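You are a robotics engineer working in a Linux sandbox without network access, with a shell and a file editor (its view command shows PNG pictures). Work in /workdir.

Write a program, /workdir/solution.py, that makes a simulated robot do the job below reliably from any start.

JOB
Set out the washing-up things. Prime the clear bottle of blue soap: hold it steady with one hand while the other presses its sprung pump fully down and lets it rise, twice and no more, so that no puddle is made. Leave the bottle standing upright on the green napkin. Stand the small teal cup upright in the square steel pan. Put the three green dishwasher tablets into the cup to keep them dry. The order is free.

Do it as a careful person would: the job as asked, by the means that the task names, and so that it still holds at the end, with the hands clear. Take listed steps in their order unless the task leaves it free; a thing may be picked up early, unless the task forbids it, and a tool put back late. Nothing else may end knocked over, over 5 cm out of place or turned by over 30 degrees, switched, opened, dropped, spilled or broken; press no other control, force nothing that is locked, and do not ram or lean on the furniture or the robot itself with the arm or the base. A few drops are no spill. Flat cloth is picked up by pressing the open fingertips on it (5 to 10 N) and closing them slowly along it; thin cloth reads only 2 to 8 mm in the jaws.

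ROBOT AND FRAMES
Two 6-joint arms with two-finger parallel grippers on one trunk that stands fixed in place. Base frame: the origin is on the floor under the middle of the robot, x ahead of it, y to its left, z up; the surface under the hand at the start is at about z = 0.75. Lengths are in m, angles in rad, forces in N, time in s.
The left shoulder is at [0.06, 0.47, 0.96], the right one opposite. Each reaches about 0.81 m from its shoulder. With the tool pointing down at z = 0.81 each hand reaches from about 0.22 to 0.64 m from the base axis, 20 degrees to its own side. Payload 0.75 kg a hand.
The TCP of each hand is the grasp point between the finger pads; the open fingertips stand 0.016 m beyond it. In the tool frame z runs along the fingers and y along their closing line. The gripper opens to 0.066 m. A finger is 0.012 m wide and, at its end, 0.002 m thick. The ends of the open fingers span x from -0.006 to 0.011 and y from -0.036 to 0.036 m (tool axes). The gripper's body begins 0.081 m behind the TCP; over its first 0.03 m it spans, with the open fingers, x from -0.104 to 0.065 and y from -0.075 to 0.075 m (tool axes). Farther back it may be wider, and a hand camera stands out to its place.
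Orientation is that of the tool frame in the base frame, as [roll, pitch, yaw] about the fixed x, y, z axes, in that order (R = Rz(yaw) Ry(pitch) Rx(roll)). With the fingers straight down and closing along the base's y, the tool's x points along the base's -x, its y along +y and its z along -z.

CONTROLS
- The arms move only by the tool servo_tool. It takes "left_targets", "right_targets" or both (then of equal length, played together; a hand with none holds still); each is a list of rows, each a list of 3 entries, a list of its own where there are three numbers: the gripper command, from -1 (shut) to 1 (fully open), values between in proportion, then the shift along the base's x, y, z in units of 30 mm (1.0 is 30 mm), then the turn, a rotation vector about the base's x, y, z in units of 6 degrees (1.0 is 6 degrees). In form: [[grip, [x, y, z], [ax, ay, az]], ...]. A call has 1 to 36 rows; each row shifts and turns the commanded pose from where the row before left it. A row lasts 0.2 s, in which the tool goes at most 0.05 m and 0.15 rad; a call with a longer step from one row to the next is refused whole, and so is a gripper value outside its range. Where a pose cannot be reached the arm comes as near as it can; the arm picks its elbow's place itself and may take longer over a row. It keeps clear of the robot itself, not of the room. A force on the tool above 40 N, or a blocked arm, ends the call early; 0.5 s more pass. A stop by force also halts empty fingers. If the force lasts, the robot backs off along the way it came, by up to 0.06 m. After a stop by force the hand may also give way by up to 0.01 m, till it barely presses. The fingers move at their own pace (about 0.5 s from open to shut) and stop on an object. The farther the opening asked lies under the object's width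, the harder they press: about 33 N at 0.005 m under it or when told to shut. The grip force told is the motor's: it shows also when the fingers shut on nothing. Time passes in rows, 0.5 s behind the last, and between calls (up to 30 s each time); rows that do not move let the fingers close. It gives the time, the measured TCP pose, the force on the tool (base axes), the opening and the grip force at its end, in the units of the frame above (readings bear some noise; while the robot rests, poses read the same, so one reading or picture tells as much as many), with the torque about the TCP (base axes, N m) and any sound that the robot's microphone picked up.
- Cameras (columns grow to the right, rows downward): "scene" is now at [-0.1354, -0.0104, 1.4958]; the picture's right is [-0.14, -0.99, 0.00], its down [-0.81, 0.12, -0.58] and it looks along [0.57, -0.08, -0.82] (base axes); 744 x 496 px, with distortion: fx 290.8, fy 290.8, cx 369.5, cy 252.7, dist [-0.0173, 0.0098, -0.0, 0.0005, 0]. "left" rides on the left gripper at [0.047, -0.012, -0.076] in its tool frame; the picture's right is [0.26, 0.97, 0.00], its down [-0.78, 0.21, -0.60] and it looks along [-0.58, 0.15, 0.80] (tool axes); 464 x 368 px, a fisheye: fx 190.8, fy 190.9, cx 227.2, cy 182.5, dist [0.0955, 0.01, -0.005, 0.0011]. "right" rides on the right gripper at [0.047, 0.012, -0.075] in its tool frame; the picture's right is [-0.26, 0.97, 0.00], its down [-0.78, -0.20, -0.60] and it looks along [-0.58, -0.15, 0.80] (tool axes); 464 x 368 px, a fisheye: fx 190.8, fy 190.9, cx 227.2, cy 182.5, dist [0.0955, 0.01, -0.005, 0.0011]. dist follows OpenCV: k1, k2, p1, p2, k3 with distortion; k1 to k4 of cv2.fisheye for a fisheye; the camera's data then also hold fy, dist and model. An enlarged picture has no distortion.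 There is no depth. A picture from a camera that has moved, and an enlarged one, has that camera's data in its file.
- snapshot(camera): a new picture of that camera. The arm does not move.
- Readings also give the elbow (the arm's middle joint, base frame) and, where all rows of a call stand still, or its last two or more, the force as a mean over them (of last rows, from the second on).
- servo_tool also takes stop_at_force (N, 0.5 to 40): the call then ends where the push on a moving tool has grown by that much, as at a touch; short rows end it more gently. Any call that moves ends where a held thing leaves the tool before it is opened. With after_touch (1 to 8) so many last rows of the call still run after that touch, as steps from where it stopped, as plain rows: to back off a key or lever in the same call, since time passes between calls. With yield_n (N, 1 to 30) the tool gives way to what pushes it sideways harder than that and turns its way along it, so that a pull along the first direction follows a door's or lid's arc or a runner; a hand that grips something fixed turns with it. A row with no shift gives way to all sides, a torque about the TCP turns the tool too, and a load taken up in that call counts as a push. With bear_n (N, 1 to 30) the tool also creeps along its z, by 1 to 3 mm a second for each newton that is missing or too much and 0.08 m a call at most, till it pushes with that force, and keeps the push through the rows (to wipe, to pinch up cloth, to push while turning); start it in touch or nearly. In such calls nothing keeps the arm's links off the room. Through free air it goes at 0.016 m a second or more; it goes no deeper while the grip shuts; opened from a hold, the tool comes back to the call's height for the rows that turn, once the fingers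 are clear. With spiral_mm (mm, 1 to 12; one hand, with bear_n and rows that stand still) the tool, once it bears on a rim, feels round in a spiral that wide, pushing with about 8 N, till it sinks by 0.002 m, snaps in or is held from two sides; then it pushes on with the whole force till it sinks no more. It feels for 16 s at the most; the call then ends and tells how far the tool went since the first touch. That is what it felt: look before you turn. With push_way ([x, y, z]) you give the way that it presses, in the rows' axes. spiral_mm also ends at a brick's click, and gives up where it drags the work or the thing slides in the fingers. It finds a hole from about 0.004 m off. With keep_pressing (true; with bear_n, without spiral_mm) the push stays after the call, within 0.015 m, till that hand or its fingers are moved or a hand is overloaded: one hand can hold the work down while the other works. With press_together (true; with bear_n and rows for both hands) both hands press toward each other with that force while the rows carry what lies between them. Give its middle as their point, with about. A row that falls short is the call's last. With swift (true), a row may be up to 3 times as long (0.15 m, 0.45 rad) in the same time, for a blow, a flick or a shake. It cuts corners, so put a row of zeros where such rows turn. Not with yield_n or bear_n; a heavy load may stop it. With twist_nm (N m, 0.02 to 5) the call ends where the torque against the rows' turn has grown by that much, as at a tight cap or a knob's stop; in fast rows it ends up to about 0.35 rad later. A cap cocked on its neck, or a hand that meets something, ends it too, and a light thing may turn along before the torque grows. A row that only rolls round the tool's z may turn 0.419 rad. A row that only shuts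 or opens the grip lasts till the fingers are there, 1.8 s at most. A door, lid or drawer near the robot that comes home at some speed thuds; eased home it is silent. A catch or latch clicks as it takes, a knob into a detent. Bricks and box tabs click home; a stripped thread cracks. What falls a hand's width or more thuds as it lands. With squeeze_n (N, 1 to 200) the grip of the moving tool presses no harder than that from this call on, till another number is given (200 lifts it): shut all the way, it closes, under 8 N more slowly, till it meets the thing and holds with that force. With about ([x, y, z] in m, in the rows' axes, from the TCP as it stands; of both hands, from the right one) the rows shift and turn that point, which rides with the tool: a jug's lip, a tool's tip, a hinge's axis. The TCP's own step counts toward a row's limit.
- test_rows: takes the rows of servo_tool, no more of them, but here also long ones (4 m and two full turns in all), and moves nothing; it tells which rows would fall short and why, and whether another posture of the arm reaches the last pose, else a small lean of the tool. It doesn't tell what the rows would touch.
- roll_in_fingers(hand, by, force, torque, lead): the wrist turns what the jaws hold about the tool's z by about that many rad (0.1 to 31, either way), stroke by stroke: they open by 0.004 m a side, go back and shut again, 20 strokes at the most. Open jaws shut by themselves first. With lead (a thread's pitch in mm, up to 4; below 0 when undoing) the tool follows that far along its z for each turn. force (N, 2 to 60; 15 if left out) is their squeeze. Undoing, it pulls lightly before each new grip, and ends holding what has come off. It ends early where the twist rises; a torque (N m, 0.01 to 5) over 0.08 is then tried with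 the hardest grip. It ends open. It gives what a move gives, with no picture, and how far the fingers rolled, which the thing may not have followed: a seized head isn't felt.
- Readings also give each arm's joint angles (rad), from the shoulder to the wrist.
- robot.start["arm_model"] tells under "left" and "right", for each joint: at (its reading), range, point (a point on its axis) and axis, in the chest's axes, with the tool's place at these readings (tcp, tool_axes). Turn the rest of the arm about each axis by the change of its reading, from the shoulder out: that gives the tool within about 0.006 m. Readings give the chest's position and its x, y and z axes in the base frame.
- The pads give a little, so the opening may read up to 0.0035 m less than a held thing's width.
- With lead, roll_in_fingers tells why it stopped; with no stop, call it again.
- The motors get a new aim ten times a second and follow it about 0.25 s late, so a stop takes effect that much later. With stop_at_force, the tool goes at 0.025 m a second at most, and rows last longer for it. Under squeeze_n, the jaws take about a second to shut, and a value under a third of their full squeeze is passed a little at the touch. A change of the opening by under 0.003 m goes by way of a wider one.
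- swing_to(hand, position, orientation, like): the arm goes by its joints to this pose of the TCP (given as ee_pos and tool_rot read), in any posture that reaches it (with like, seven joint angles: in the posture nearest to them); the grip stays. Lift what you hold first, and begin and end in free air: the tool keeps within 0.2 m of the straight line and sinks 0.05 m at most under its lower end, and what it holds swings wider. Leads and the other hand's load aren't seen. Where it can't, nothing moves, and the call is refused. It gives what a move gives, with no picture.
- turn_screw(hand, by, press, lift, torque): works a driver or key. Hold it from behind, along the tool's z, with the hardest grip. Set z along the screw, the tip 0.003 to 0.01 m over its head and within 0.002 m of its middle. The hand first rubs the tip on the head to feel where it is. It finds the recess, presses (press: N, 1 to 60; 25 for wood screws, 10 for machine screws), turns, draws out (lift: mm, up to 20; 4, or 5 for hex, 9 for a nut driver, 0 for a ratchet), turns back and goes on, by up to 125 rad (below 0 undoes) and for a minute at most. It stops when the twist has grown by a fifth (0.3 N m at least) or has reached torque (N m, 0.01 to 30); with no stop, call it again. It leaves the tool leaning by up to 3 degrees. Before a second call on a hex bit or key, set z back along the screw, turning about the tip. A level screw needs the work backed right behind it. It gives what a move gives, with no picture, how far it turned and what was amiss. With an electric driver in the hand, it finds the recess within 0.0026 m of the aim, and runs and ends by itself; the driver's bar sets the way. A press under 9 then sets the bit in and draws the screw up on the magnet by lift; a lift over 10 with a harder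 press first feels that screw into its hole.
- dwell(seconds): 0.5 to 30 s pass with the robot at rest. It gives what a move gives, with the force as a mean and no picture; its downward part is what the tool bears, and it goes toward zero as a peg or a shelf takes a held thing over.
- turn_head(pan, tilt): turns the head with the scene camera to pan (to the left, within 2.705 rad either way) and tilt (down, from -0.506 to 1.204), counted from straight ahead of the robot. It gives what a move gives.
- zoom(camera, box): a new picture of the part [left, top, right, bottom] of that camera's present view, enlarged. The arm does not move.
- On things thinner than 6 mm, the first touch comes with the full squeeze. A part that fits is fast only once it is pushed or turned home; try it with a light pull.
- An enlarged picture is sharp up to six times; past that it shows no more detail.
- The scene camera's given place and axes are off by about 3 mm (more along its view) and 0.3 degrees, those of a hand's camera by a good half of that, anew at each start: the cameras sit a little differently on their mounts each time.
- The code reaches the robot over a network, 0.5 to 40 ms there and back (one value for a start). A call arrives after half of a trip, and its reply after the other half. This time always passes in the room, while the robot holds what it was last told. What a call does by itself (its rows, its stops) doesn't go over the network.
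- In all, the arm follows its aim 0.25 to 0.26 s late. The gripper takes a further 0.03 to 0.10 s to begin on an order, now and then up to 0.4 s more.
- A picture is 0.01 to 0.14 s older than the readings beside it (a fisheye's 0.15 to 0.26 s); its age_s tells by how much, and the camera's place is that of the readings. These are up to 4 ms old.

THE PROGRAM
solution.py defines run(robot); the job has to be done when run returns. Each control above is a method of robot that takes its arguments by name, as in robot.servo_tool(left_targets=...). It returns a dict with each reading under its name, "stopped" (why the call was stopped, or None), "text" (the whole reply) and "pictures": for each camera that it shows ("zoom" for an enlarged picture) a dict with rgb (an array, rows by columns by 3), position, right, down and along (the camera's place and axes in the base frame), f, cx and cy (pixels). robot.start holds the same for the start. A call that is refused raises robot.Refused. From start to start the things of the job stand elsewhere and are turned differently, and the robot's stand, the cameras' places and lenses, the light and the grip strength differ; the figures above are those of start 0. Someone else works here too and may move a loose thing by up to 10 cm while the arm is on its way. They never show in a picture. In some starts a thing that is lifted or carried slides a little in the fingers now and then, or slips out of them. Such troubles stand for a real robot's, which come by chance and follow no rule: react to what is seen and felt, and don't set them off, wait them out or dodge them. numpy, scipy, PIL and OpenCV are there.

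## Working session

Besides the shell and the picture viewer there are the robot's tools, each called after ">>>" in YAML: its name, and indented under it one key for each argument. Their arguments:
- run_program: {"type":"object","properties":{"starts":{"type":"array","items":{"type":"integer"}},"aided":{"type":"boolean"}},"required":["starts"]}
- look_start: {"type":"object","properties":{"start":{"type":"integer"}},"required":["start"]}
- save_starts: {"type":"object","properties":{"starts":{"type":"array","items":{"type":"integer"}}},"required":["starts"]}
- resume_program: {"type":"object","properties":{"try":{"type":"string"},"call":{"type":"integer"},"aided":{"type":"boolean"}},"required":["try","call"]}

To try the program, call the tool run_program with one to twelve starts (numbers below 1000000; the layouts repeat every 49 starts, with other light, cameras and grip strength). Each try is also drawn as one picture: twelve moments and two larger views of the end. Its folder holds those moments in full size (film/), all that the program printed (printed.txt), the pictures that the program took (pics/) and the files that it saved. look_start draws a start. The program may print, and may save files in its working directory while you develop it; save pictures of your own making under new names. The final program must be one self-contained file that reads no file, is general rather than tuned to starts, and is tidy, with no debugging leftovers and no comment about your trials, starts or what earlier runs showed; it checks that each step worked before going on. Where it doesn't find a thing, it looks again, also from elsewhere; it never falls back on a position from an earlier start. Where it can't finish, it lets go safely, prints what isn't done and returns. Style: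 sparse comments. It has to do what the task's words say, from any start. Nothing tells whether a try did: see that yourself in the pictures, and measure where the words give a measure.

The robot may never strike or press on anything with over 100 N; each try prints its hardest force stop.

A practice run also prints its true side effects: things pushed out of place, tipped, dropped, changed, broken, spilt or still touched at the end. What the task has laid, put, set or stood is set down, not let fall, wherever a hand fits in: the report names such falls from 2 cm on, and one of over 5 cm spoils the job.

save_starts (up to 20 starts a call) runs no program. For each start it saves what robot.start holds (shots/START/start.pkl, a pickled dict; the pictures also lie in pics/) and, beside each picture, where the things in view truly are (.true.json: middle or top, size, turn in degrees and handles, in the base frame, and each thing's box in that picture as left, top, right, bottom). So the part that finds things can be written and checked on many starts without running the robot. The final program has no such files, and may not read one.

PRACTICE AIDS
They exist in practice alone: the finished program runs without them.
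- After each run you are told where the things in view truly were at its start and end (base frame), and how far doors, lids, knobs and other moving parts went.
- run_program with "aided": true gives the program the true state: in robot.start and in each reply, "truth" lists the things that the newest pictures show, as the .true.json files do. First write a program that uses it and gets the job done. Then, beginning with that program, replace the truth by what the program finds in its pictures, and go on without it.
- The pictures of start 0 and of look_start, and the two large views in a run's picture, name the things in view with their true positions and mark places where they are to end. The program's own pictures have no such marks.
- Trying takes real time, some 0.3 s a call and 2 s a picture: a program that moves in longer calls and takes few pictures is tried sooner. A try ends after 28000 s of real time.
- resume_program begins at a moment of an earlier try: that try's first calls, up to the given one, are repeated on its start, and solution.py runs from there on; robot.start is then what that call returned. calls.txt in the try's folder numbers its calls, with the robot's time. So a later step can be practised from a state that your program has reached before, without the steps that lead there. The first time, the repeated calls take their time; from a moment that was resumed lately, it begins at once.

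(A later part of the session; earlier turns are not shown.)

```bash
cd /workdir; cat src/d_job*
```

```text
# ---------------------------------------------------------------- the job

Kind = namedtuple("Kind", "name shapes radius sigma widths")
BOTTLE = Kind("the bottle", [bottle_shape], 0.07, [0.01, 0.01, 0.01, 0.07, 0.07, 1e-4], (0.033, 0.046))
CUP = Kind("the cup", [cup_shape], 0.055, [0.01, 0.01, 0.01, 0.02, 0.02, 1e-4], (0.001, 0.008))
TAB = Kind("the tablet", [tablet_shape], 0.028, [0.01, 0.01, 0.01, 0.005, 0.005, 0.2], (0.012, 0.042))

REST = {side: inverse(side, np.array([0.28, -0.4 * s, 1.1]), tool(0.3 * s, np.pi / 2), 1) for side, s in MIRROR.items()}
LOOKOUT = {side: inverse(side, np.array([0.4, -0.15 * s, 1.1]), tool(0.5 * s, 1.1), 1) for side, s in MIRROR.items()}
SHOULDER_JOINT = np.eye(6)[1]
SAG = 0.008
LEANS = sorted(product((0, 0.15, -0.15, 0.3, -0.3), (0, 0.12, -0.12, 0.24, -0.24)), key=norm)[:17]
DROP_DEPTHS = (0.017, 0.014, 0.008)
TABLET_RELAY = np.array([0.3, 0.06, TABLE + TABLET[2]])
BOTTLE_RELAY = np.array([0.36, -0.05, TABLE + COLLAR_Z])


def tablet_kind(tablet):
    size = tablet_size(tablet)
    boxes = [partial(box_shape, size, feature) for feature in ("green or white", "white")]
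    return TAB._replace(shapes=TAB.shapes + boxes if size is TABLET else boxes)


class Job:
    def __init__(self, robot):
        self.rig = Rig(robot)
        self.arms = {"left": self.rig.left, "right": self.rig.right}
        self.layout = Layout()
        self.presses = self.stowed = 0
        self.engaged = {}
        self.tablet_grip = None
        self.cup_set_down = False
        self.tries_left = {self.bottle_step: 10, self.tablet_step: 14, self.bottle_relay: 6, self.cup_step: 5}

    # Moving and looking

    def travel(self, arm, goal):
        """Swing to these joint angles, with the arm raised on the way if it would pass close to something."""
        def room(*stops):
            poses = [forward(arm.side, q) for a, b in zip(stops, stops[1:]) for q in np.linspace(a, b, 16)]
            return min(min(self.layout.room(arm.side, p, R, OPEN), p[2] - TABLE - 0.02) for p, R in poses)

        start = arm.q
        need = min(0.06, room(start, start), room(goal, goal)) - 0.006
        ways = [(start, start - first * SHOULDER_JOINT, goal - last * SHOULDER_JOINT, goal)
                for first, last in ((0, 0), (0, 0.25), (0.25, 0), (0.25, 0.25), (0, 0.5), (0.5, 0), (0.5, 0.5))]
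        way = next((way for way in ways if room(*way) > need), ways[-1])
        for before, q in zip(way, way[1:]):
            if norm(q - before) > 0.1:
                arm.swing(q)

    def clear_hands(self):
        """Let go of whatever a step has left half done, all but a tablet in the air, and park the arms."""
        if self.tablet_grip and not self.holds(self.rig.left, TAB):
            self.tablet_grip = self.rig.left.load = None
        while self.engaged:
            side, (grip, thing) = self.engaged.popitem()
            arm = self.arms[side]
            self.layout.failures.append((side, arm.R))
            if arm.load is None:
                arm.jaws(grip.width)
            arm.rise(0.01)
            arm.go(*within_reach(side, arm.p + frame(thing) @ grip.way[0], arm.R))
        for side, arm in self.arms.items():
            self.travel(arm, REST[side])

    def scene(self):
        return self.rig.enlarge("scene", self.rig.scene, WORK_AREA)

    def loose_tablets(self):
        return 3 - self.stowed - bool(self.tablet_grip)

    def missing(self):
        names = [f"the {name}" for name in THINGS if getattr(self.layout, name) is None]
        return names + ["a tablet"] * (len(self.layout.tablets) < self.loose_tablets())

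    def survey(self):
        """Find the things with the scene camera, and what that misses with the hands' cameras."""
        before, view = self.layout, self.scene()
        self.layout = layout = read_layout(view, self.loose_tablets())
        layout.failures = before.failures
        layout.clutter += [(middle, radius) for middle, radius in before.clutter
                           if not view.shows(view.project(middle + ring(radius / 2, 0))).all()]
        self.stowed = min(self.stowed, 3 - len(layout.tablets))
        for side in ("right", "left"):
            if self.missing():
                arm = self.arms[side]
                self.travel(arm, LOOKOUT[side])
                view = arm.look(np.array([0.45, arm.p[1] / 3, TABLE]), 0.33)
                complete(layout, view, self.loose_tablets())
                self.travel(arm, REST[side])

    def spot(self, arm, thing, kind, reach):
        view = arm.look(thing[:3], kind.radius + reach)
        for shape in kind.shapes:
            seen = locate(view, shape, thing[:6], kind.sigma, reach)
            if seen is not None:
                return seen
        raise Trouble(f"{kind.name} is not where it was")

    def check_place(self, thing, kind, tolerance):
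        """A hand's camera cannot tell a small shift of the thing from the arm's own error; the scene camera can."""
        now = settle(self.scene(), kind.shapes[0], thing, 0.05)
        if now is not None and norm(now[:2] - thing[:2]) > tolerance:
            raise Trouble(f"{kind.name} has been moved")

    def approach(self, grip, thing):
        bend = np.sign(posture(grip.side, *grip.pose(thing))[1][4])
        self.travel(self.arms[grip.side], inverse(grip.side, *grip.stage(thing, grip.way[0] + 0.012 * UP), bend))
        self.engaged[grip.side] = (grip, thing)

    def home_in(self, grip, thing, kind):
        """Come down to a grip in stages, each corrected by the hand's camera. Gives the thing as the arm reads it."""
        arm = self.arms[grip.side]
        self.approach(grip, thing)
        for i, shift in enumerate(grip.way):
            for _ in range(3):
                arm.go(*grip.stage(thing, shift), step=0.012)
                thing = self.spot(arm, thing, kind, 0.012 if i else 0.04)
                if norm((grip.stage(thing, shift)[0] - arm.p)[:2]) < 0.003 + 0.12 * norm(shift):
                    break
        arm.go(*grip.pose(thing), step=0.008)
        return thing

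    def withdraw(self, grip, thing):
        for shift in grip.way[1::-1]:
            self.arms[grip.side].go(*grip.stage(thing, shift), step=0.015)
        del self.engaged[grip.side]

    # Carrying

    def holds(self, arm, kind):
        return kind.widths[0] < arm.width < kind.widths[1]

    def check_hold(self, arm, kind):
        if not self.holds(arm, kind):
            raise Trouble(f"{kind.name} is not in the fingers")

    def take(self, grip, thing, kind):
        arm = self.arms[grip.side]
        arm.jaws(grip.width)
        seen = self.home_in(grip, thing, kind)
        arm.jaws(0.0)
        self.check_hold(arm, kind)
        return seen

    def hover(self, grip, place, lift, kind):
        arm = self.arms[grip.side]
        arm.go(*grip.stage(place, lift * UP), step=0.015, within=0.005)
        self.check_hold(arm, kind)

    def slip(self, grip):
        """How far the fingertips are off their place on the bottle, in its axes; nan if the camera does not find it."""
        arm = self.arms[grip.side]
        tip, axes = arm.p + arm.R @ TIP, arm.R @ grip.R.T
        view = arm.look(tip - 0.025 * UP, 0.09)
        for swing, sway in LEANS:
            leaning = turn(swing * arm.R[:, 1] + sway * np.cross(arm.R[:, 1], UP)) @ axes
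            yaw = bearing(leaning[:, 0])
            held = np.array([*(tip - leaning @ grip.offset), *turn_of(leaning @ about(2, -yaw))[:2], yaw])
            seen = locate(view, bottle_shape, held, BOTTLE.sigma, 0.03)
            if seen is not None:
                return (tip - seen[:3]) @ frame(seen) - grip.offset
        return np.full(3, np.nan)

    def lower(self, grip, place, kind):
        """Bring a thing down to its place. If it slips out first, the fingers go no lower."""
        arm = self.arms[grip.side]
        slip = self.slip(grip)[2] if kind is BOTTLE else np.nan
        if np.isfinite(slip):  # by the measured height, as a push could work the pump or ruck the napkin
            p, R = grip.pose(place, (slip + SAG) * UP)
            if arm.p[2] > p[2] + 0.006:
                arm.move(p + 0.006 * UP, R, step=0.01)
            arm.sink(p[2])
        elif not arm.empty:
            arm.move(*grip.pose(place, 0.008 * UP), step=0.01)
            if not arm.empty:
                arm.press(2, 2.6)

    def unhook(self, grip):
        """The bottle's head can stay caught on one open finger: go that way and down until it stands free."""
        arm = self.arms[grip.side]
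        for _ in range(8):
            slip = self.slip(grip)
            aside = slip @ grip.R[:, 1]
            if not abs(aside) > 0.006:
                return
            arm.move(arm.p - aside * arm.R[:, 1] - np.clip(slip[2] + 0.003, -0.002, 0.003) * UP, step=0.006)

    def free_bottle(self, grip, place):
        """Let go and rise; the jaws then feel whether the bottle has come along. Gives its place."""
        arm = self.arms[grip.side]
        for _ in range(5):
            arm.jaws(OPEN)
            self.unhook(grip)
            place = place + pose(at_height(arm.p - grip.pose(place)[0], 0))
            arm.go(*grip.stage(place, grip.way[1]), step=0.015, within=0.008)
            if arm.jaws(0.0) < 0.01:
                return place
            self.lower(grip, place, BOTTLE)
        raise Trouble("the bottle stays in the fingers")

    def set_down(self, grip, place, kind):
        arm = self.arms[grip.side]
        self.lower(grip, place, kind)
        if kind is BOTTLE:
            place = self.free_bottle(grip, place)
        else:
            arm.jaws(grip.width)
            arm.rise(0.008)
        self.withdraw(grip, place)

    def carry(self, plan, kind, review=None):
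        """Take a thing along its places; review may choose another goal from above the planned one."""
        grip, (start, _, goal) = plan.grip, plan.places
        error = self.take(grip, start, kind) - start
        if kind in (BOTTLE, CUP) and norm(error[:2]) > 0.015:
            self.check_place(start, kind, 0.015)
        try:
            for place in plan.places:
                self.hover(grip, place + error, plan.lift, kind)
                if kind is BOTTLE and self.slip(grip)[2] > 0.008 and self.layout.space(place, start) > BOTTLE_RADIUS:
                    goal = place  # to be taken anew from here
                    break
            if review and (other := review(grip, goal)) is not None:
                goal = other
                self.hover(grip, goal + error, plan.lift, kind)
        except Trouble:
            arm = self.arms[grip.side]
            if not arm.empty:  # however badly it is held, put it back
                arm.move(*grip.stage(start + error, plan.lift * UP), step=0.015)
                self.set_down(grip, start + error, kind)
            raise
        self.set_down(grip, goal + error, kind)

    def carry_cup(self, plan):
        self.carry(plan, CUP, self.follow_pan)
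        self.cup_set_down = True

    def follow_pan(self, grip, goal):
        layout, pan = self.layout, find_pan(self.scene())
        if pan is None or norm(pan[:2] - layout.pan[:2]) < 0.01:
            return None
        layout.pan = pan
        options = ranked((cost + grip.cost(layout, place, 0.01, layout.cup), place)
                         for cost, place in pan_places(layout) if abs(wrap(place[5] - goal[5])) < 0.8)
        if not options:
            raise Trouble("the pan has been moved")
        return options[0][1]

    # Priming

    def pump(self, holder, bottle):
        """The bottle's pose as the holding hand sees it, with the depth of the pump as a seventh number."""
        view = holder.look(bottle[:3], 0.08)
        sigma = [0.005, 0.005, 0.005, 0.03, 0.03, 1e-4, 0.01]
        fits = [fit(view, bottle_shape, [*bottle[:6], down], sigma, (14, 8, 4, 2)) for down in (0, STROKE / 2, STROKE)]
        seen, quality = max(fits, key=lambda result: result[1])
        if quality < 0.5:
            raise Trouble("the pump is not in sight")
        return seen

    def steady(self, hold):
        """Bear on the bottle; see that both fingertips are on its shoulder and that it has kept its place."""
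        holder = self.arms[hold.side]
        holder.jaws(hold.width)
        bottle = self.home_in(hold, self.layout.bottle, BOTTLE)
        holder.press(10, keep_pressing=True)
        bottle = self.pump(holder, bottle)
        for side in (-0.5, 0.5):
            x, y, z = (holder.p + holder.R @ (TIP + [0, side * holder.width, 0]) - bottle[:3]) @ frame(bottle)
            if np.hypot(x, y) > BOTTLE_RADIUS or abs(z - hold.offset[2]) > 0.003:
                raise Trouble("the bottle is not held")
        self.check_place(self.layout.bottle, BOTTLE, 0.007)
        return bottle

    def prime(self, hold, push):
        holder, presser = self.arms[hold.side], self.arms[push.side]
        presser.jaws(0.0)
        held = self.steady(hold)
        top = held[6]
        bottle = self.home_in(push, self.layout.bottle, BOTTLE)
        while True:
            self.presses += 1
            for force in (17, 22, 27):
                presser.press(force, keep_pressing=True)
                held = self.pump(holder, held)
                if held[6] - top > STROKE - 0.001:
                    break
            if held[6] - top < 0.7 * STROKE:
                self.presses -= 1
                raise Trouble("the pump did not go down")
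            presser.rise(STROKE + 0.015)
            held = self.pump(holder, held)
            if held[6] - top > 0.003:
                raise Trouble("the pump did not rise")
            if self.presses == 2:
                break
            bottle = self.spot(presser, bottle, BOTTLE, 0.012)
            presser.go(*push.pose(bottle), step=0.008)
        self.withdraw(push, bottle)
        self.travel(presser, REST[push.side])
        holder.rise(0.01)
        self.withdraw(hold, held)

    # Tablets

    def fetch(self, grip, tablet, drop):
        seen = self.take(grip, tablet, tablet_kind(tablet))
        self.layout.tablets = [other for other in self.layout.tablets if other is not tablet]
        p, R = grip.pose(tablet)
        self.tablet_grip, self.rig.left.load = grip, (box_shape(tablet_size(tablet), None, tablet)[0].points - p) @ R
        self.hover(grip, seen, 0.06, TAB)
        self.deliver(drop)

    def deliver(self, drop):
        """Release the tablet inside the cup; the jaws open only a little, as wider ones would wedge there."""
        arm = self.rig.left
        cup = self.home_in(drop, self.layout.cup, CUP)
        self.check_hold(arm, TAB)
        for _ in range(3):
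            arm.jaws(arm.width + 0.0055)
            arm.jaws(0.006)
            if not self.holds(arm, TAB):
                break
            arm.rise(0.006)
        else:
            raise Trouble("the tablet stays in the fingers")
        self.tablet_grip = arm.load = None
        self.stowed += 1
        self.withdraw(drop, cup)

    def lay_down(self):
        grip, layout = self.tablet_grip, self.layout
        options = ranked((cost + grip.cost(layout, place, 0.01), place)
                         for cost, place in halfway_places(layout, None, TABLET_RELAY, 0.05))
        if not options:
            raise Trouble("there is no room for the tablet")
        place = options[0][1]
        self.approach(grip, place)
        self.set_down(grip, place + pose(0.012 * UP), TAB)
        self.tablet_grip = self.rig.left.load = None

    # Choosing the next step

    def bottle_to_do(self):
        layout = self.layout
        if layout.bottle is None or layout.napkin is None:
            return False
        return self.presses < 2 or layout.on_napkin(layout.bottle) < 0.075

    def bottle_step(self):
        layout = self.layout
        if not self.bottle_to_do():
            return None
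        if self.presses < 2 and layout.ready_to_prime():
            _, hold, push = plan_priming(layout)
            if hold:
                return partial(self.prime, hold, push)
        plan = plan_bottle(layout, priming_places(layout) if self.presses < 2 else napkin_places(layout))
        return plan and partial(self.carry, plan, BOTTLE)

    def bottle_relay(self):
        """Where one grip cannot bring the bottle to its place, it first goes where it is easier to take."""
        layout = self.layout
        if not self.bottle_to_do() or not self.tries_left[self.bottle_step]:
            return None
        places = [(cost, place) for cost, place in halfway_places(layout, layout.bottle, BOTTLE_RELAY, 0.06)
                  if norm(place[:2] - layout.bottle[:2]) > 0.025]
        plan = plan_bottle(layout, places) or plan_bottle(layout, places, LOADED_REACH)
        return plan and partial(self.carry, plan, BOTTLE)

    def tablet_step(self):
        layout, drop = self.layout, None
        if layout.cup is not None:
            _, drop = next(dropping_grips(layout, DROP_DEPTHS[min(self.stowed, 2)]), (None, None))
        if not drop:
            return None
        if self.tablet_grip:
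            return partial(self.deliver, drop)
        options = ranked((cost, grip, tablet) for tablet in layout.tablets
                         for cost, grip in islice(tablet_grips(layout, tablet, ["left"], (0, 2)), 1))
        if options:
            return partial(self.fetch, *options[0][1:], drop)
        for off_middle, tablet in product((0.0, 0.22), layout.tablets):
            places = halfway_places(layout, tablet, at_height(TABLET_RELAY, tablet[2]), 0.05)
            grips = tablet_grips(layout, tablet, self.arms, range(4), off_middle)
            plan = plan_carry(layout, tablet, grips, places, partial(over_the_pan, tablet))
            if plan:
                return partial(self.carry, plan, tablet_kind(tablet))
        return None

    def cup_step(self):
        """A cup that has only fallen into the pan is also taken up and set down."""
        layout = self.layout
        if layout.cup is None or layout.pan is None or (self.cup_set_down and layout.in_pan(layout.cup)):
            return None
        plan = plan_carry(layout, layout.cup, cup_grips(layout), pan_places(layout), partial(over_the_pan, layout.cup))
        return plan and partial(self.carry_cup, plan)

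    def next_step(self):
        for choose in [self.tablet_step] if self.tablet_grip else self.tries_left:
            step = self.tries_left[choose] and choose()
            if step:
                self.tries_left[choose] -= 1
                return step
        return self.tablet_grip and self.lay_down

    def undone(self):
        layout = self.layout
        stands = layout.bottle is not None and layout.on_napkin(layout.bottle) > 0.05
        checks = {f"the pump was pressed {self.presses} of 2 times": self.presses == 2,
                  "the bottle does not stand on the napkin": stands,
                  f"{self.stowed} of 3 tablets are in the cup": self.stowed == 3,
                  "the cup does not stand in the pan": layout.cup is not None and layout.in_pan(layout.cup)}
        lost = [f"{name} was not found" for name in self.missing()]
        return [text for text, done in checks.items() if not done] + lost

    def run(self):
        for attempt in range(50):
            try:
                self.clear_hands()
                if attempt == 0:
                    for arm in self.arms.values():
                        arm.find_mount()
                self.survey()
                step = self.next_step()
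                if not step:
                    break
                step()
            except Trouble as trouble:
                print(f"Looking again: {trouble}.")
        undone = self.undone()
        print("Not done: " + "; ".join(undone) + "." if undone else "Done.")


def run(robot):
    Job(robot).run()
```

```bash
cd /workdir; cat src/a_core.py
```

```text
"""Prime the soap bottle, stand it on the napkin, put the tablets in the cup and the cup in the pan."""
from collections import namedtuple
from copy import copy
from functools import lru_cache, partial
from itertools import islice, product

import cv2
import numpy as np
from scipy.ndimage import gaussian_filter1d, map_coordinates
from scipy.spatial import cKDTree
from scipy.spatial.transform import Rotation

TABLE = 0.75
UP = np.array([0.0, 0.0, 1.0])
DEG = np.pi / 180


class Trouble(Exception):
    """A step did not work out; the caller looks again and retries."""


def norm(v):
    return float(np.linalg.norm(v))


def wrap(angle, period=2 * np.pi):
    return (angle + period / 2) % period - period / 2


def level(azimuth):
    return np.array([np.cos(azimuth), np.sin(azimuth), 0.0])


def bearing(v):
    return float(np.arctan2(v[1], v[0]))


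def at_height(p, z):
    return np.array([p[0], p[1], z])


def turn(vector):
    return Rotation.from_rotvec(vector).as_matrix()


def turn_of(R):
    return Rotation.from_matrix(R).as_rotvec()


def about(axis, angle):
    c, s = np.cos(angle), np.sin(angle)
    i, j = (axis + 1) % 3, (axis + 2) % 3
    R = np.eye(3)
    R[i, i], R[i, j], R[j, i], R[j, j] = c, -s, s, c
    return R


# ---------------------------------------------------------------- arms

SHOULDER = {"left": np.array([0.06, 0.47, 0.96]), "right": np.array([0.06, -0.47, 0.96])}
MIRROR = {"left": -1, "right": 1}
UPPER_ARM, FOREARM, HAND, ELBOW_BEND = 0.3059, 0.3, 0.1998, 0.1974
JOINT_LOW = np.array([-3.05, -1.81, 0.04, -3.05, -1.83, -3.05])
JOINT_HIGH = np.array([3.05, 1.22, 3.10, 3.05, 2.19, 3.05])
FRICTION_LAG = np.array([0.0035, 0.019, 0.010, 0.006, 0.006, 0.006])
LEVEL_TOOL = np.array([[0.0, 0.0, 1.0], [0.0, 1.0, 0.0], [-1.0, 0.0, 0.0]])
OPEN = 0.066
TIP = np.array([0.004, 0.0, 0.0155])


def tool(azimuth, pitch, roll=0.0):
    """Fingers along the azimuth, pitched down from level; with roll pi the camera is on top."""
    return about(2, azimuth) @ about(1, pitch) @ LEVEL_TOOL @ about(2, roll)


def forward(side, q):
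    s = MIRROR[side]
    upper, fore = q[1] + ELBOW_BEND, q[1] + q[2]
    waist = about(2, s * q[0])
    wrist = waist @ [UPPER_ARM * np.sin(upper) + FOREARM * np.sin(fore), 0,
                     UPPER_ARM * np.cos(upper) + FOREARM * np.cos(fore)]
    R = waist @ about(1, fore - np.pi / 2) @ about(0, s * q[3]) @ about(1, q[4]) @ about(0, s * q[5]) @ LEVEL_TOOL
    return SHOULDER[side] + wrist + HAND * R[:, 2], R


def stretch(side, p, R):
    return norm(p - HAND * R[:, 2] - SHOULDER[side])


def inverse(side, p, R, bend):
    """Joint angles for a tool pose, with the wrist bent down (+1) or up (-1)."""
    s = MIRROR[side]
    w = p - HAND * R[:, 2] - SHOULDER[side]
    span = min(norm(w), UPPER_ARM + FOREARM - 1e-4)
    slope = np.arctan2(np.hypot(w[0], w[1]), w[2])
    upper = slope - np.arccos((UPPER_ARM ** 2 + span ** 2 - FOREARM ** 2) / (2 * UPPER_ARM * span))
    fore = slope + np.arccos((FOREARM ** 2 + span ** 2 - UPPER_ARM ** 2) / (2 * FOREARM * span))
    M = (about(2, bearing(w)) @ about(1, fore - np.pi / 2)).T @ R @ LEVEL_TOOL.T
    return np.array([s * bearing(w), upper - ELBOW_BEND, fore - upper + ELBOW_BEND,
                     s * np.arctan2(bend * M[1, 0], -bend * M[2, 0]), bend * np.arccos(np.clip(M[0, 0], -1, 1)),
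                     s * np.arctan2(bend * M[0, 1], bend * M[0, 2])])


def finger(width, sign, *sections):
    """Points round a finger at some distances from its tip, in tool axes."""
    return np.array([[x, sign * (width / 2 + y), TIP[2] - d] for d in sections
                     for x in np.linspace(-0.0006 - 0.36 * d, 0.0089 + 0.205 * d, 3)
                     for y in (0.09 * d, 0.0025 + 0.4 * d)])


class Arm:
    def __init__(self, rig, side):
        self.rig, self.side = rig, side
        self.lag = np.zeros(6)
        self.opening = OPEN
        self.mount = np.zeros(3)
        self.load = None

    def read(self, name):
        return np.array(self.rig.now[f"{self.side}_{name}"], float)

    @property
    def p(self):
        return self.read("ee_pos")

    @property
    def R(self):
        return Rotation.from_euler("xyz", self.read("tool_rot")).as_matrix()

    @property
    def q(self):
        return np.delete(self.read("joint angles"), 2)

    @property
    def bend(self):
        return 1 if self.q[4] > 0 else -1

    @property
    def width(self):
        return float(self.read("grip_width"))

    @property
    def empty(self):
        return self.width < 0.001

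    def send(self, rows, **options):
        """Play rows, and keep track of where each joint stands within its friction play."""
        before = self.q
        p, R = forward(self.side, before + self.lag)
        for _, shift, spin in rows:
            p, R = p + 0.03 * np.array(shift), turn(6 * DEG * np.array(spin)) @ R
        stopped = self.rig.call("servo_tool", **{self.side + "_targets": rows}, **options)["stopped"]
        play = wrap(inverse(self.side, p, R, self.bend) - self.q)
        self.lag = np.zeros(6) if stopped else np.clip(play, -FRICTION_LAG, FRICTION_LAG)
        return stopped

    def row(self, shift=(0, 0, 0), spin=(0, 0, 0)):
        grip = float(np.clip(2 * self.opening / OPEN - 1, -1, 1))
        return [grip, [float(v) / 0.03 for v in shift], [float(v) / (6 * DEG) for v in spin]]

    def move(self, p, R=None, step=0.024, **options):
        """Go in a straight line, slowly when stretched out, leading each joint by its friction lag."""
        p0, R0 = self.p, self.R
        spin = np.zeros(3) if R is None else turn_of(R @ R0.T)
        count = int(np.ceil(max(norm(p - p0) / step, norm(spin) / 0.1, 1)))
        q, lag = inverse(self.side, p0, R0, self.bend), self.lag
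        aim = forward(self.side, q + lag)
        rows = []
        for t in np.arange(1, count + 1) / count:
            q, before = inverse(self.side, p0 + t * (p - p0), turn(t * spin) @ R0, self.bend), q
            change = wrap(q - before)
            lag, old_lag = np.where(np.abs(change) > 0.002 / count, np.sign(change) * FRICTION_LAG, lag), lag
            aim, last = forward(self.side, q + lag), aim
            shift, twist = aim[0] - last[0], turn_of(aim[1] @ last[1].T)
            haste = np.abs(change + lag - old_lag)[1:3].max() / (0.01 + 2 * max(0, 0.56 - stretch(self.side, *last)))
            parts = int(np.ceil(max(norm(shift) / 0.045, norm(twist) / 0.14, haste, 1)))
            rows += [self.row(shift / parts, twist / parts)] * parts
        for i in range(0, len(rows), 36):
            stopped = self.send(rows[i:i + 36], **options)
            if stopped:
                return stopped
        self.lag = lag
        return None

    def go(self, p, R=None, step=0.024, within=None):
        """A move through free air, corrected until the reading is close enough, but never downward."""
        R = self.R if R is None else R
        for _ in range(3):
            stopped = self.move(p, R, step)
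            if stopped:
                raise Trouble(f"the {self.side} arm was stopped: {stopped}")
            p = at_height(p, max(p[2], self.p[2]))
            if within is None or norm(self.p - p) < within:
                return

    def swing(self, goal):
        """Go by the joints to these angles, in short hops so that the way is known."""
        start = self.q
        stops = np.linspace(start, goal, int(np.abs(goal - start).max() / 1.2) + 2)
        for before, q in zip(stops, stops[1:]):
            self.hop(before, q)
        self.lag = np.sign(goal - start) * FRICTION_LAG

    def hop(self, start, goal):
        """A refused hop is halved, and one too short for that is made as a straight move."""
        p, R = forward(self.side, goal)
        try:
            reply = self.rig.call("swing_to", hand=self.side, position=p.tolist(), like=np.insert(goal, 2, 0).tolist(),
                                  orientation=Rotation.from_matrix(R).as_euler("xyz").tolist())
        except Trouble:
            if np.abs(goal - start).max() < 0.15:
                self.go(p, R)
            else:
                self.hop(start, (start + goal) / 2)
                self.hop((start + goal) / 2, goal)
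            return
        if reply["stopped"]:
            raise Trouble(f"the {self.side} arm was stopped: {reply['stopped']}")

    def press(self, force, seconds=2.0, **options):
        """Creep straight down until the tool bears with this force."""
        return self.send([self.row()] * round(seconds / 0.2), bear_n=force, push_way=[0, 0, -1], **options)

    def rise(self, height):
        """Lift by at least this much, also when the command lies below the tool after a push."""
        goal = self.p[2] + height
        for _ in range(12):
            missing = goal - self.p[2]
            if missing < 0.002:
                return
            self.send([self.row(UP * (missing + 0.006) / 3)] * 3)
        raise Trouble(f"the {self.side} arm does not rise")

    def sink(self, z):
        """Come down to this height in short steps, so as not to pass it."""
        for _ in range(int((self.p[2] - z) / 0.002) + 3):
            if self.p[2] < z + 0.001 or self.empty:
                return
            self.send([self.row(-0.002 * UP)])

    def jaws(self, opening, **options):
        self.opening = opening
        self.send([self.row()], **options)
        return self.width

    def look(self, target, radius):
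        """An enlarged picture of a ball round the target, with the fingers masked out."""
        view = self.rig.zoom(self.side, self.camera(), target, radius)
        view.position = view.position - self.R @ self.mount
        for sign in (-1, 1):
            view.hide(finger(self.width, sign, 0, 0.06) @ self.R.T + self.p)
        if self.load is not None:
            view.hide(self.load @ self.R.T + self.p)
        return view

    def camera(self):
        start = self.rig.start
        view = View(start["pictures"][self.side])
        R = self.R @ Rotation.from_euler("xyz", start[self.side + "_tool_rot"]).as_matrix().T
        view.position = self.p + R @ (view.position - start[self.side + "_ee_pos"])
        view.axes = R @ view.axes
        return view

    def find_mount(self):
        """The camera sits a little off its given place; the fingertips in its picture show how far."""
        view = self.rig.zoom(self.side, self.camera(), self.p + self.R @ TIP, 0.055)

        def shape(x):
            return [Part((finger(self.width, sign, *span) + x) @ self.R.T + self.p, feature, hiders)
                    for span, feature, pair in (((0, 0.045), "black", ([2], [3])), ((0.044, 0.05), None, ([], [])))
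                    for sign, hiders in zip((1, -1), pair)]

        guesses = 0.003 * np.vstack([np.zeros(3), np.eye(3), -np.eye(3)])
        fits = [fit(view, shape, guess, [0.003] * 3, (14, 8, 4, 2)) for guess in guesses]
        x, quality = max(fits, key=lambda result: result[1])
        if quality > 0.7 and norm(x) < 0.008:
            self.mount = x


class Rig:
    def __init__(self, robot):
        self.robot = robot
        self.start = robot.start
        self.now = dict(robot.start)
        self.scene = View(robot.start["pictures"]["scene"])
        self.left, self.right = Arm(self, "left"), Arm(self, "right")

    def call(self, name, **arguments):
        try:
            reply = getattr(self.robot, name)(**arguments)
        except self.robot.Refused as refusal:
            raise Trouble(f"{name} was refused: {refusal}") from None
        self.now.update(reply)
        return reply

    def zoom(self, name, camera, target, radius):
        ball = np.vstack([np.eye(3), -np.eye(3)]) @ camera.axes.T * radius + target
        return self.enlarge(name, camera, ball[[0, 1, 3, 4]])

    def enlarge(self, name, camera, points):
        uv = camera.project(points)
        low = np.clip(uv.min(0), 0, camera.size - 40)
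        high = np.clip(uv.max(0), low + 30, camera.size - 1)
        return View(self.call("zoom", camera=name, box=[int(v) for v in (*low, *high)])["pictures"]["zoom"])


# ---------------------------------------------------------------- pictures

Part = namedtuple("Part", "points feature hiders", defaults=(None, ()))


class View:
    def __init__(self, picture):
        self.rgb = np.asarray(picture["rgb"], np.float32)
        self.size = np.array(self.rgb.shape[1::-1])
        self.position = np.array(picture["position"], float)
        u, _, v = np.linalg.svd(np.column_stack([picture[k] for k in ("right", "down", "along")]))
        self.axes = u @ v
        self.f = np.array([picture["f"], picture.get("fy", picture["f"])])
        self.centre = np.array([picture["cx"], picture["cy"]])
        self.model, self.dist = picture.get("model"), picture.get("dist")
        self.hidden = np.zeros(self.rgb.shape[:2], bool)
        self.features = {}

    def project(self, points):
        x, y, z = ((np.atleast_2d(points) - self.position) @ self.axes).T
        if self.model == "fisheye":
            r = np.hypot(x, y) + 1e-12
            angle = np.arctan2(r, z)
            scale = angle * np.polyval([*self.dist[::-1], 1], angle ** 2) / r
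        else:
            scale = 1 / np.maximum(z, 0.005)
            if self.model:
                scale = scale * np.polyval([self.dist[1], self.dist[0], 1], (x * x + y * y) * scale ** 2)
        return np.column_stack([x * scale, y * scale]) * self.f + self.centre

    def on_plane(self, uv, z):
        """Where pixels of an enlarged picture meet the level plane at z."""
        uv = np.atleast_2d(uv)
        rays = np.column_stack([(uv - self.centre) / self.f, np.ones(len(uv))]) @ self.axes.T
        return self.position + rays * ((z - self.position[2]) / rays[:, 2:])

    def pixels(self, length, at):
        return length * self.f[0] / max((at - self.position) @ self.axes[:, 2], 0.02)

    def covered(self, points, border=4):
        """The pixels within the points' outline, and a border round it."""
        hull = cv2.convexHull(np.round(self.project(points)).astype(np.int32))
        mask = cv2.fillConvexPoly(np.zeros(self.hidden.shape, np.uint8), hull, 1)
        return cv2.polylines(mask, [hull], True, 1, 2 * border + 1) > 0

    def hide(self, points):
        self.hidden |= self.covered(points)

    def shows(self, uv):
        x, y = np.clip(np.round(uv).astype(int), 0, self.size - 1).T
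        return (uv > 3).all(1) & (uv < self.size - 4).all(1) & ~self.hidden[y, x]

    def feature(self, name):
        if name not in self.features:
            self.features[name] = cv2.GaussianBlur(colour(self.rgb, name), (0, 0), 0.8)
        return self.features[name]


def colour(rgb, name):
    """How much each pixel looks like the named surface."""
    r, g, b = np.moveaxis(rgb, -1, 0)
    total = r + g + b + 30
    if name == "white":
        return 0.5 * np.log(np.minimum(np.minimum(r, g), b) + 40)
    if name == "black":
        return -0.5 * np.log(np.maximum(np.maximum(r, g), b) + 40)
    if name == "blue":
        return 2 * (b - np.maximum(r, g)) / total
    if name == "teal":
        return np.minimum((g + b - 2 * r) / total, 0.25)
    if name == "green":
        return 2 * (2 * g - r - b) / total
    if name == "green or white":
        return 0.3 * np.log(g + 40) + 2 * np.minimum((g - r) / total, 0.04)
    raise ValueError(name)


def sample(image, uv):
    return map_coordinates(image, [uv[..., 1], uv[..., 0]], order=1, mode="nearest")


def outline(view, parts, index, gap):
    """Evenly spaced visible points on a convex part's outline: corner pairs, shares, pixels and normals."""
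    uv = view.project(parts[index].points)
    a = cv2.convexHull(uv.astype(np.float32), returnPoints=False).ravel()
    b = np.roll(a, -1)
    side = uv[b] - uv[a]
    length = np.hypot(*side.T) + 1e-9
    end = np.cumsum(length)
    along = np.arange(gap / 2, end[-1], max(gap, end[-1] / 400))
    k = np.searchsorted(end, along)
    share = (1 - (end[k] - along) / length[k])[:, None]
    pixel = uv[a[k]] + share * side[k]
    normal = side[k][:, ::-1] * [1, -1] / length[k, None]
    normal *= np.sign(np.sum((pixel - uv[a].mean(0)) * normal))
    keep = view.shows(pixel)
    for hider in parts[index].hiders:
        hull = cv2.convexHull(view.project(parts[hider].points).astype(np.float32))
        keep &= np.array([cv2.pointPolygonTest(hull, tuple(map(float, p)), True) < -3 for p in pixel], bool)
    return a[k][keep], b[k][keep], share[keep], pixel[keep], normal[keep]


def edges(image, pixel, normal, reach):
    """How far along each normal the image steps down most, and whether it clearly does."""
    offset = np.arange(-reach - 1.5, reach + 1.6, 0.5)
    line = pixel[:, None] + offset[:, None] * normal[:, None]
    aside = (normal[:, ::-1] * [1.5, -1.5])[:, None]
    profile = (sample(image, line) + sample(image, line + aside) + sample(image, line - aside)) / 3
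    drop, offset = profile[:, :-4] - profile[:, 4:], offset[2:-2]
    peak = (drop[:, 1:-1] >= drop[:, :-2]) & (drop[:, 1:-1] > drop[:, 2:])
    score = np.where(peak, drop[:, 1:-1], 0) * np.exp(-0.5 * (offset[1:-1] / reach) ** 2)
    rows, k = np.arange(len(pixel)), score.argmax(1) + 1
    before, here, after = drop[rows, k - 1], drop[rows, k], drop[rows, k + 1]
    distance = offset[k] + 0.25 * (before - after) / np.minimum(before - 2 * here + after, -1e-9)
    return distance, (score.max(1) > 0) & (here > 0.03)


def fit(view, shape, x0, sigma, reaches=(10, 6, 3, 2), gap=4):
    """Fit the outlines of shape(x) to the picture. Gives x and the share of the outline that was found."""
    x0, sigma = np.array(x0, float), np.array(sigma, float)
    x = x0.copy()
    for reach in reaches:
        parts, found, total = shape(x), [], 0
        for i, part in enumerate(parts):
            if part.feature:
                a, b, share, pixel, normal = outline(view, parts, i, gap)
                total += len(a)
                if len(a):
                    distance, ok = edges(view.feature(part.feature), pixel, normal, reach)
                    found.append((i, a[ok], b[ok], share[ok], normal[ok], (pixel + distance[:, None] * normal)[ok]))
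        if sum(len(f[1]) for f in found) < 8:
            return x, 0.0

        def misfit(y):
            now = shape(y)
            return np.concatenate([
                np.sum((view.project(now[i].points[a] * (1 - share) + now[i].points[b] * share) - edge) * normal, 1)
                for i, a, b, share, normal, edge in found])

        for _ in range(4):
            r = misfit(x)
            J = np.column_stack([(misfit(x + 0.01 * e) - r) / 0.01 for e in np.diag(sigma)])
            weight = 1 / (1 + (r / max(0.7, reach / 4)) ** 2) / 9
            H = J.T @ (J * weight[:, None]) + np.eye(len(x))
            x = x - sigma * np.linalg.solve(H, J.T @ (weight * r) + (x - x0) / sigma)
    return x, float(np.sum(np.abs(misfit(x)) < 1.5) / total)


def search(view, parts, reach, depths=(1,)):
    """For each depth, the shift across the view that lays the parts' outlines best on the picture; the best first."""
    middle = parts[0].points.mean(0)
    span = int(min(view.pixels(reach, middle), 150)) // 2 * 2 + 2
    shifts = np.arange(-span, span + 1, 2)
    nearness = 1 - 0.15 * (shifts[:, None] ** 2 + shifts ** 2) / span ** 2
    slopes = {name: [np.pad(g * ~view.hidden, span)
                     for g in np.gradient(cv2.GaussianBlur(view.feature(name), (0, 0), 2))]
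              for name in {part.feature for part in parts} - {None}}
    found = []
    for depth in depths:
        away = (middle - view.position) * (depth - 1)
        moved = [part._replace(points=part.points + away) for part in parts]
        score, count = np.zeros(nearness.shape), 10
        for i, part in enumerate(moved):
            if part.feature:
                pixel, normal = outline(view, moved, i, 6)[3:]
                for (x, y), (nx, ny) in zip(np.round(pixel).astype(int), normal):
                    gy, gx = (g[y:y + 2 * span + 1:2, x:x + 2 * span + 1:2] for g in slopes[part.feature])
                    score += np.clip(-(gx * nx + gy * ny) - 0.5 * np.abs(gx * ny - gy * nx), 0, 0.02)
                count += len(pixel)
        score *= nearness / count
        row, column = np.unravel_index(score.argmax(), score.shape)
        found.append((score.max(), away + view.axes[:, :2] @ shifts[[column, row]] / view.pixels(1, middle + away)))
    return [shift for _, shift in sorted(found, key=lambda result: -result[0])]


def locate(view, shape, x0, sigma, reach):
    """The pose of a thing within reach of x0; None if its outline is not found."""
    steps = int(np.clip(reach / norm(x0[:3] - view.position) / 0.04, 2, 5))
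    for shift in search(view, shape(x0), reach, 1 + 0.05 * np.arange(-steps, steps + 1)):
        x, quality = fit(view, shape, x0 + pose(shift), sigma)
        if quality > 0.5:
            return x
    return None


# ---------------------------------------------------------------- the things
# A pose is [x, y, z, lean about x, lean about y, yaw] of the collar's middle, the cup's rim or a tablet's top.

COLLAR_Z, BOTTLE_RADIUS, BOTTLE_TOP, PUMP_TOP, STROKE, SPOUT = 0.144, 0.039, 0.013, 0.05, 0.013, 0.062
CUP_HEIGHT, CUP_RADIUS = 0.075, 0.0317
TABLET = np.array([0.036, 0.026, 0.016])
TABLET_SIZES = (TABLET, TABLET[[0, 2, 1]], TABLET[[1, 2, 0]])  # flat, on edge, on end
PAN_HALF, PAN_HEIGHT, NAPKIN_HALF = 0.105, 0.045, 0.15


def ring(radius, z):
    angle = np.arange(40) * np.pi / 20
    return np.column_stack([radius * np.cos(angle), radius * np.sin(angle), np.full(40, z)])


def drum(radius, low, high):
    return np.vstack([ring(radius, low), ring(radius, high)])


def rounded(a, b, radius, z):
    angle = ((np.arange(4)[:, None] + np.linspace(0, 1, 5)) * np.pi / 2).ravel()
    corner = np.repeat([[1, 1], [-1, 1], [-1, -1], [1, -1]], 5, 0) * [a - radius, b - radius]
    return np.column_stack([corner + radius * np.column_stack([np.cos(angle), np.sin(angle)]), np.full(20, z)])


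def frame(x):
    return turn([x[3], x[4], 0]) @ about(2, x[5])


def placed(parts, x):
    R = frame(x)
    return [part._replace(points=part.points @ R.T + x[:3]) for part in parts]


def pose(p, yaw=0.0):
    return np.array([*p, 0, 0, yaw], float)


NOZZLE = np.vstack([ring(0.0055, 0.02), ring(0.0045, 0.061)])[:, [2, 0, 1]] + [0, 0, 0.038]
BOTTLE_PARTS = [Part(drum(0.031, -0.008, 0.009), "white", [1, 4, 6]),
                Part(drum(0.021, 0.031, 0.0475), "white", [0, 2, 4, 6]),
                Part(drum(0.0186, 0.0478, 0.0488), "black"),
                Part(drum(0.0367, -0.1405, -0.0805), "blue", [0, 1, 6]),
                Part(drum(0.011, 0.009, 0.031)),
                Part(ring(0.031, 0.009), "white", [1, 4, 6]),
                Part(NOZZLE)]
CUP_PARTS = [Part(np.vstack([ring(CUP_RADIUS - 0.001, 0), ring(CUP_RADIUS, -0.002),
                             ring(0.0278, -0.072), ring(0.026, -CUP_HEIGHT)]), "teal")]
TABLET_PARTS = [Part(np.vstack([rounded(0.0165, 0.0114, 0.0015, 0), rounded(0.018, 0.0129, 0.003, -0.002),
                                rounded(0.018, 0.0129, 0.003, -0.004)]), "green")]


def bottle_shape(x):
    """A seventh number is how far the pump is down."""
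    down = x[6] * UP if len(x) > 6 else 0
    return placed([part._replace(points=part.points - down) if i in (1, 2, 6) else part
                   for i, part in enumerate(BOTTLE_PARTS)], x)


def cup_shape(x):
    return placed(CUP_PARTS, x)


def mouth_shape(x):
    return placed([Part(ring(0.028, 0), "black")], x)


def tablet_shape(x):
    return placed(TABLET_PARTS, x)


def tablet_size(tablet):
    return min(TABLET_SIZES, key=lambda size: abs(TABLE + size[2] - tablet[2]))


def box_shape(size, feature, x):
    """A tablet's whole outline, for one that does not show a clear green top."""
    a, b, height = size - 0.001
    return placed([Part(np.vstack([rounded(a / 2, b / 2, 0.003, -0.0005 - z) for z in (0, height)]), feature)], x)


def pan_shape(x):
    return placed([Part(rounded(PAN_HALF, PAN_HALF, 0.02, 0), "white")], x)


def napkin_shape(x):
    return placed([Part(rounded(NAPKIN_HALF, NAPKIN_HALF, 0.001, 0), "green")], x)
```

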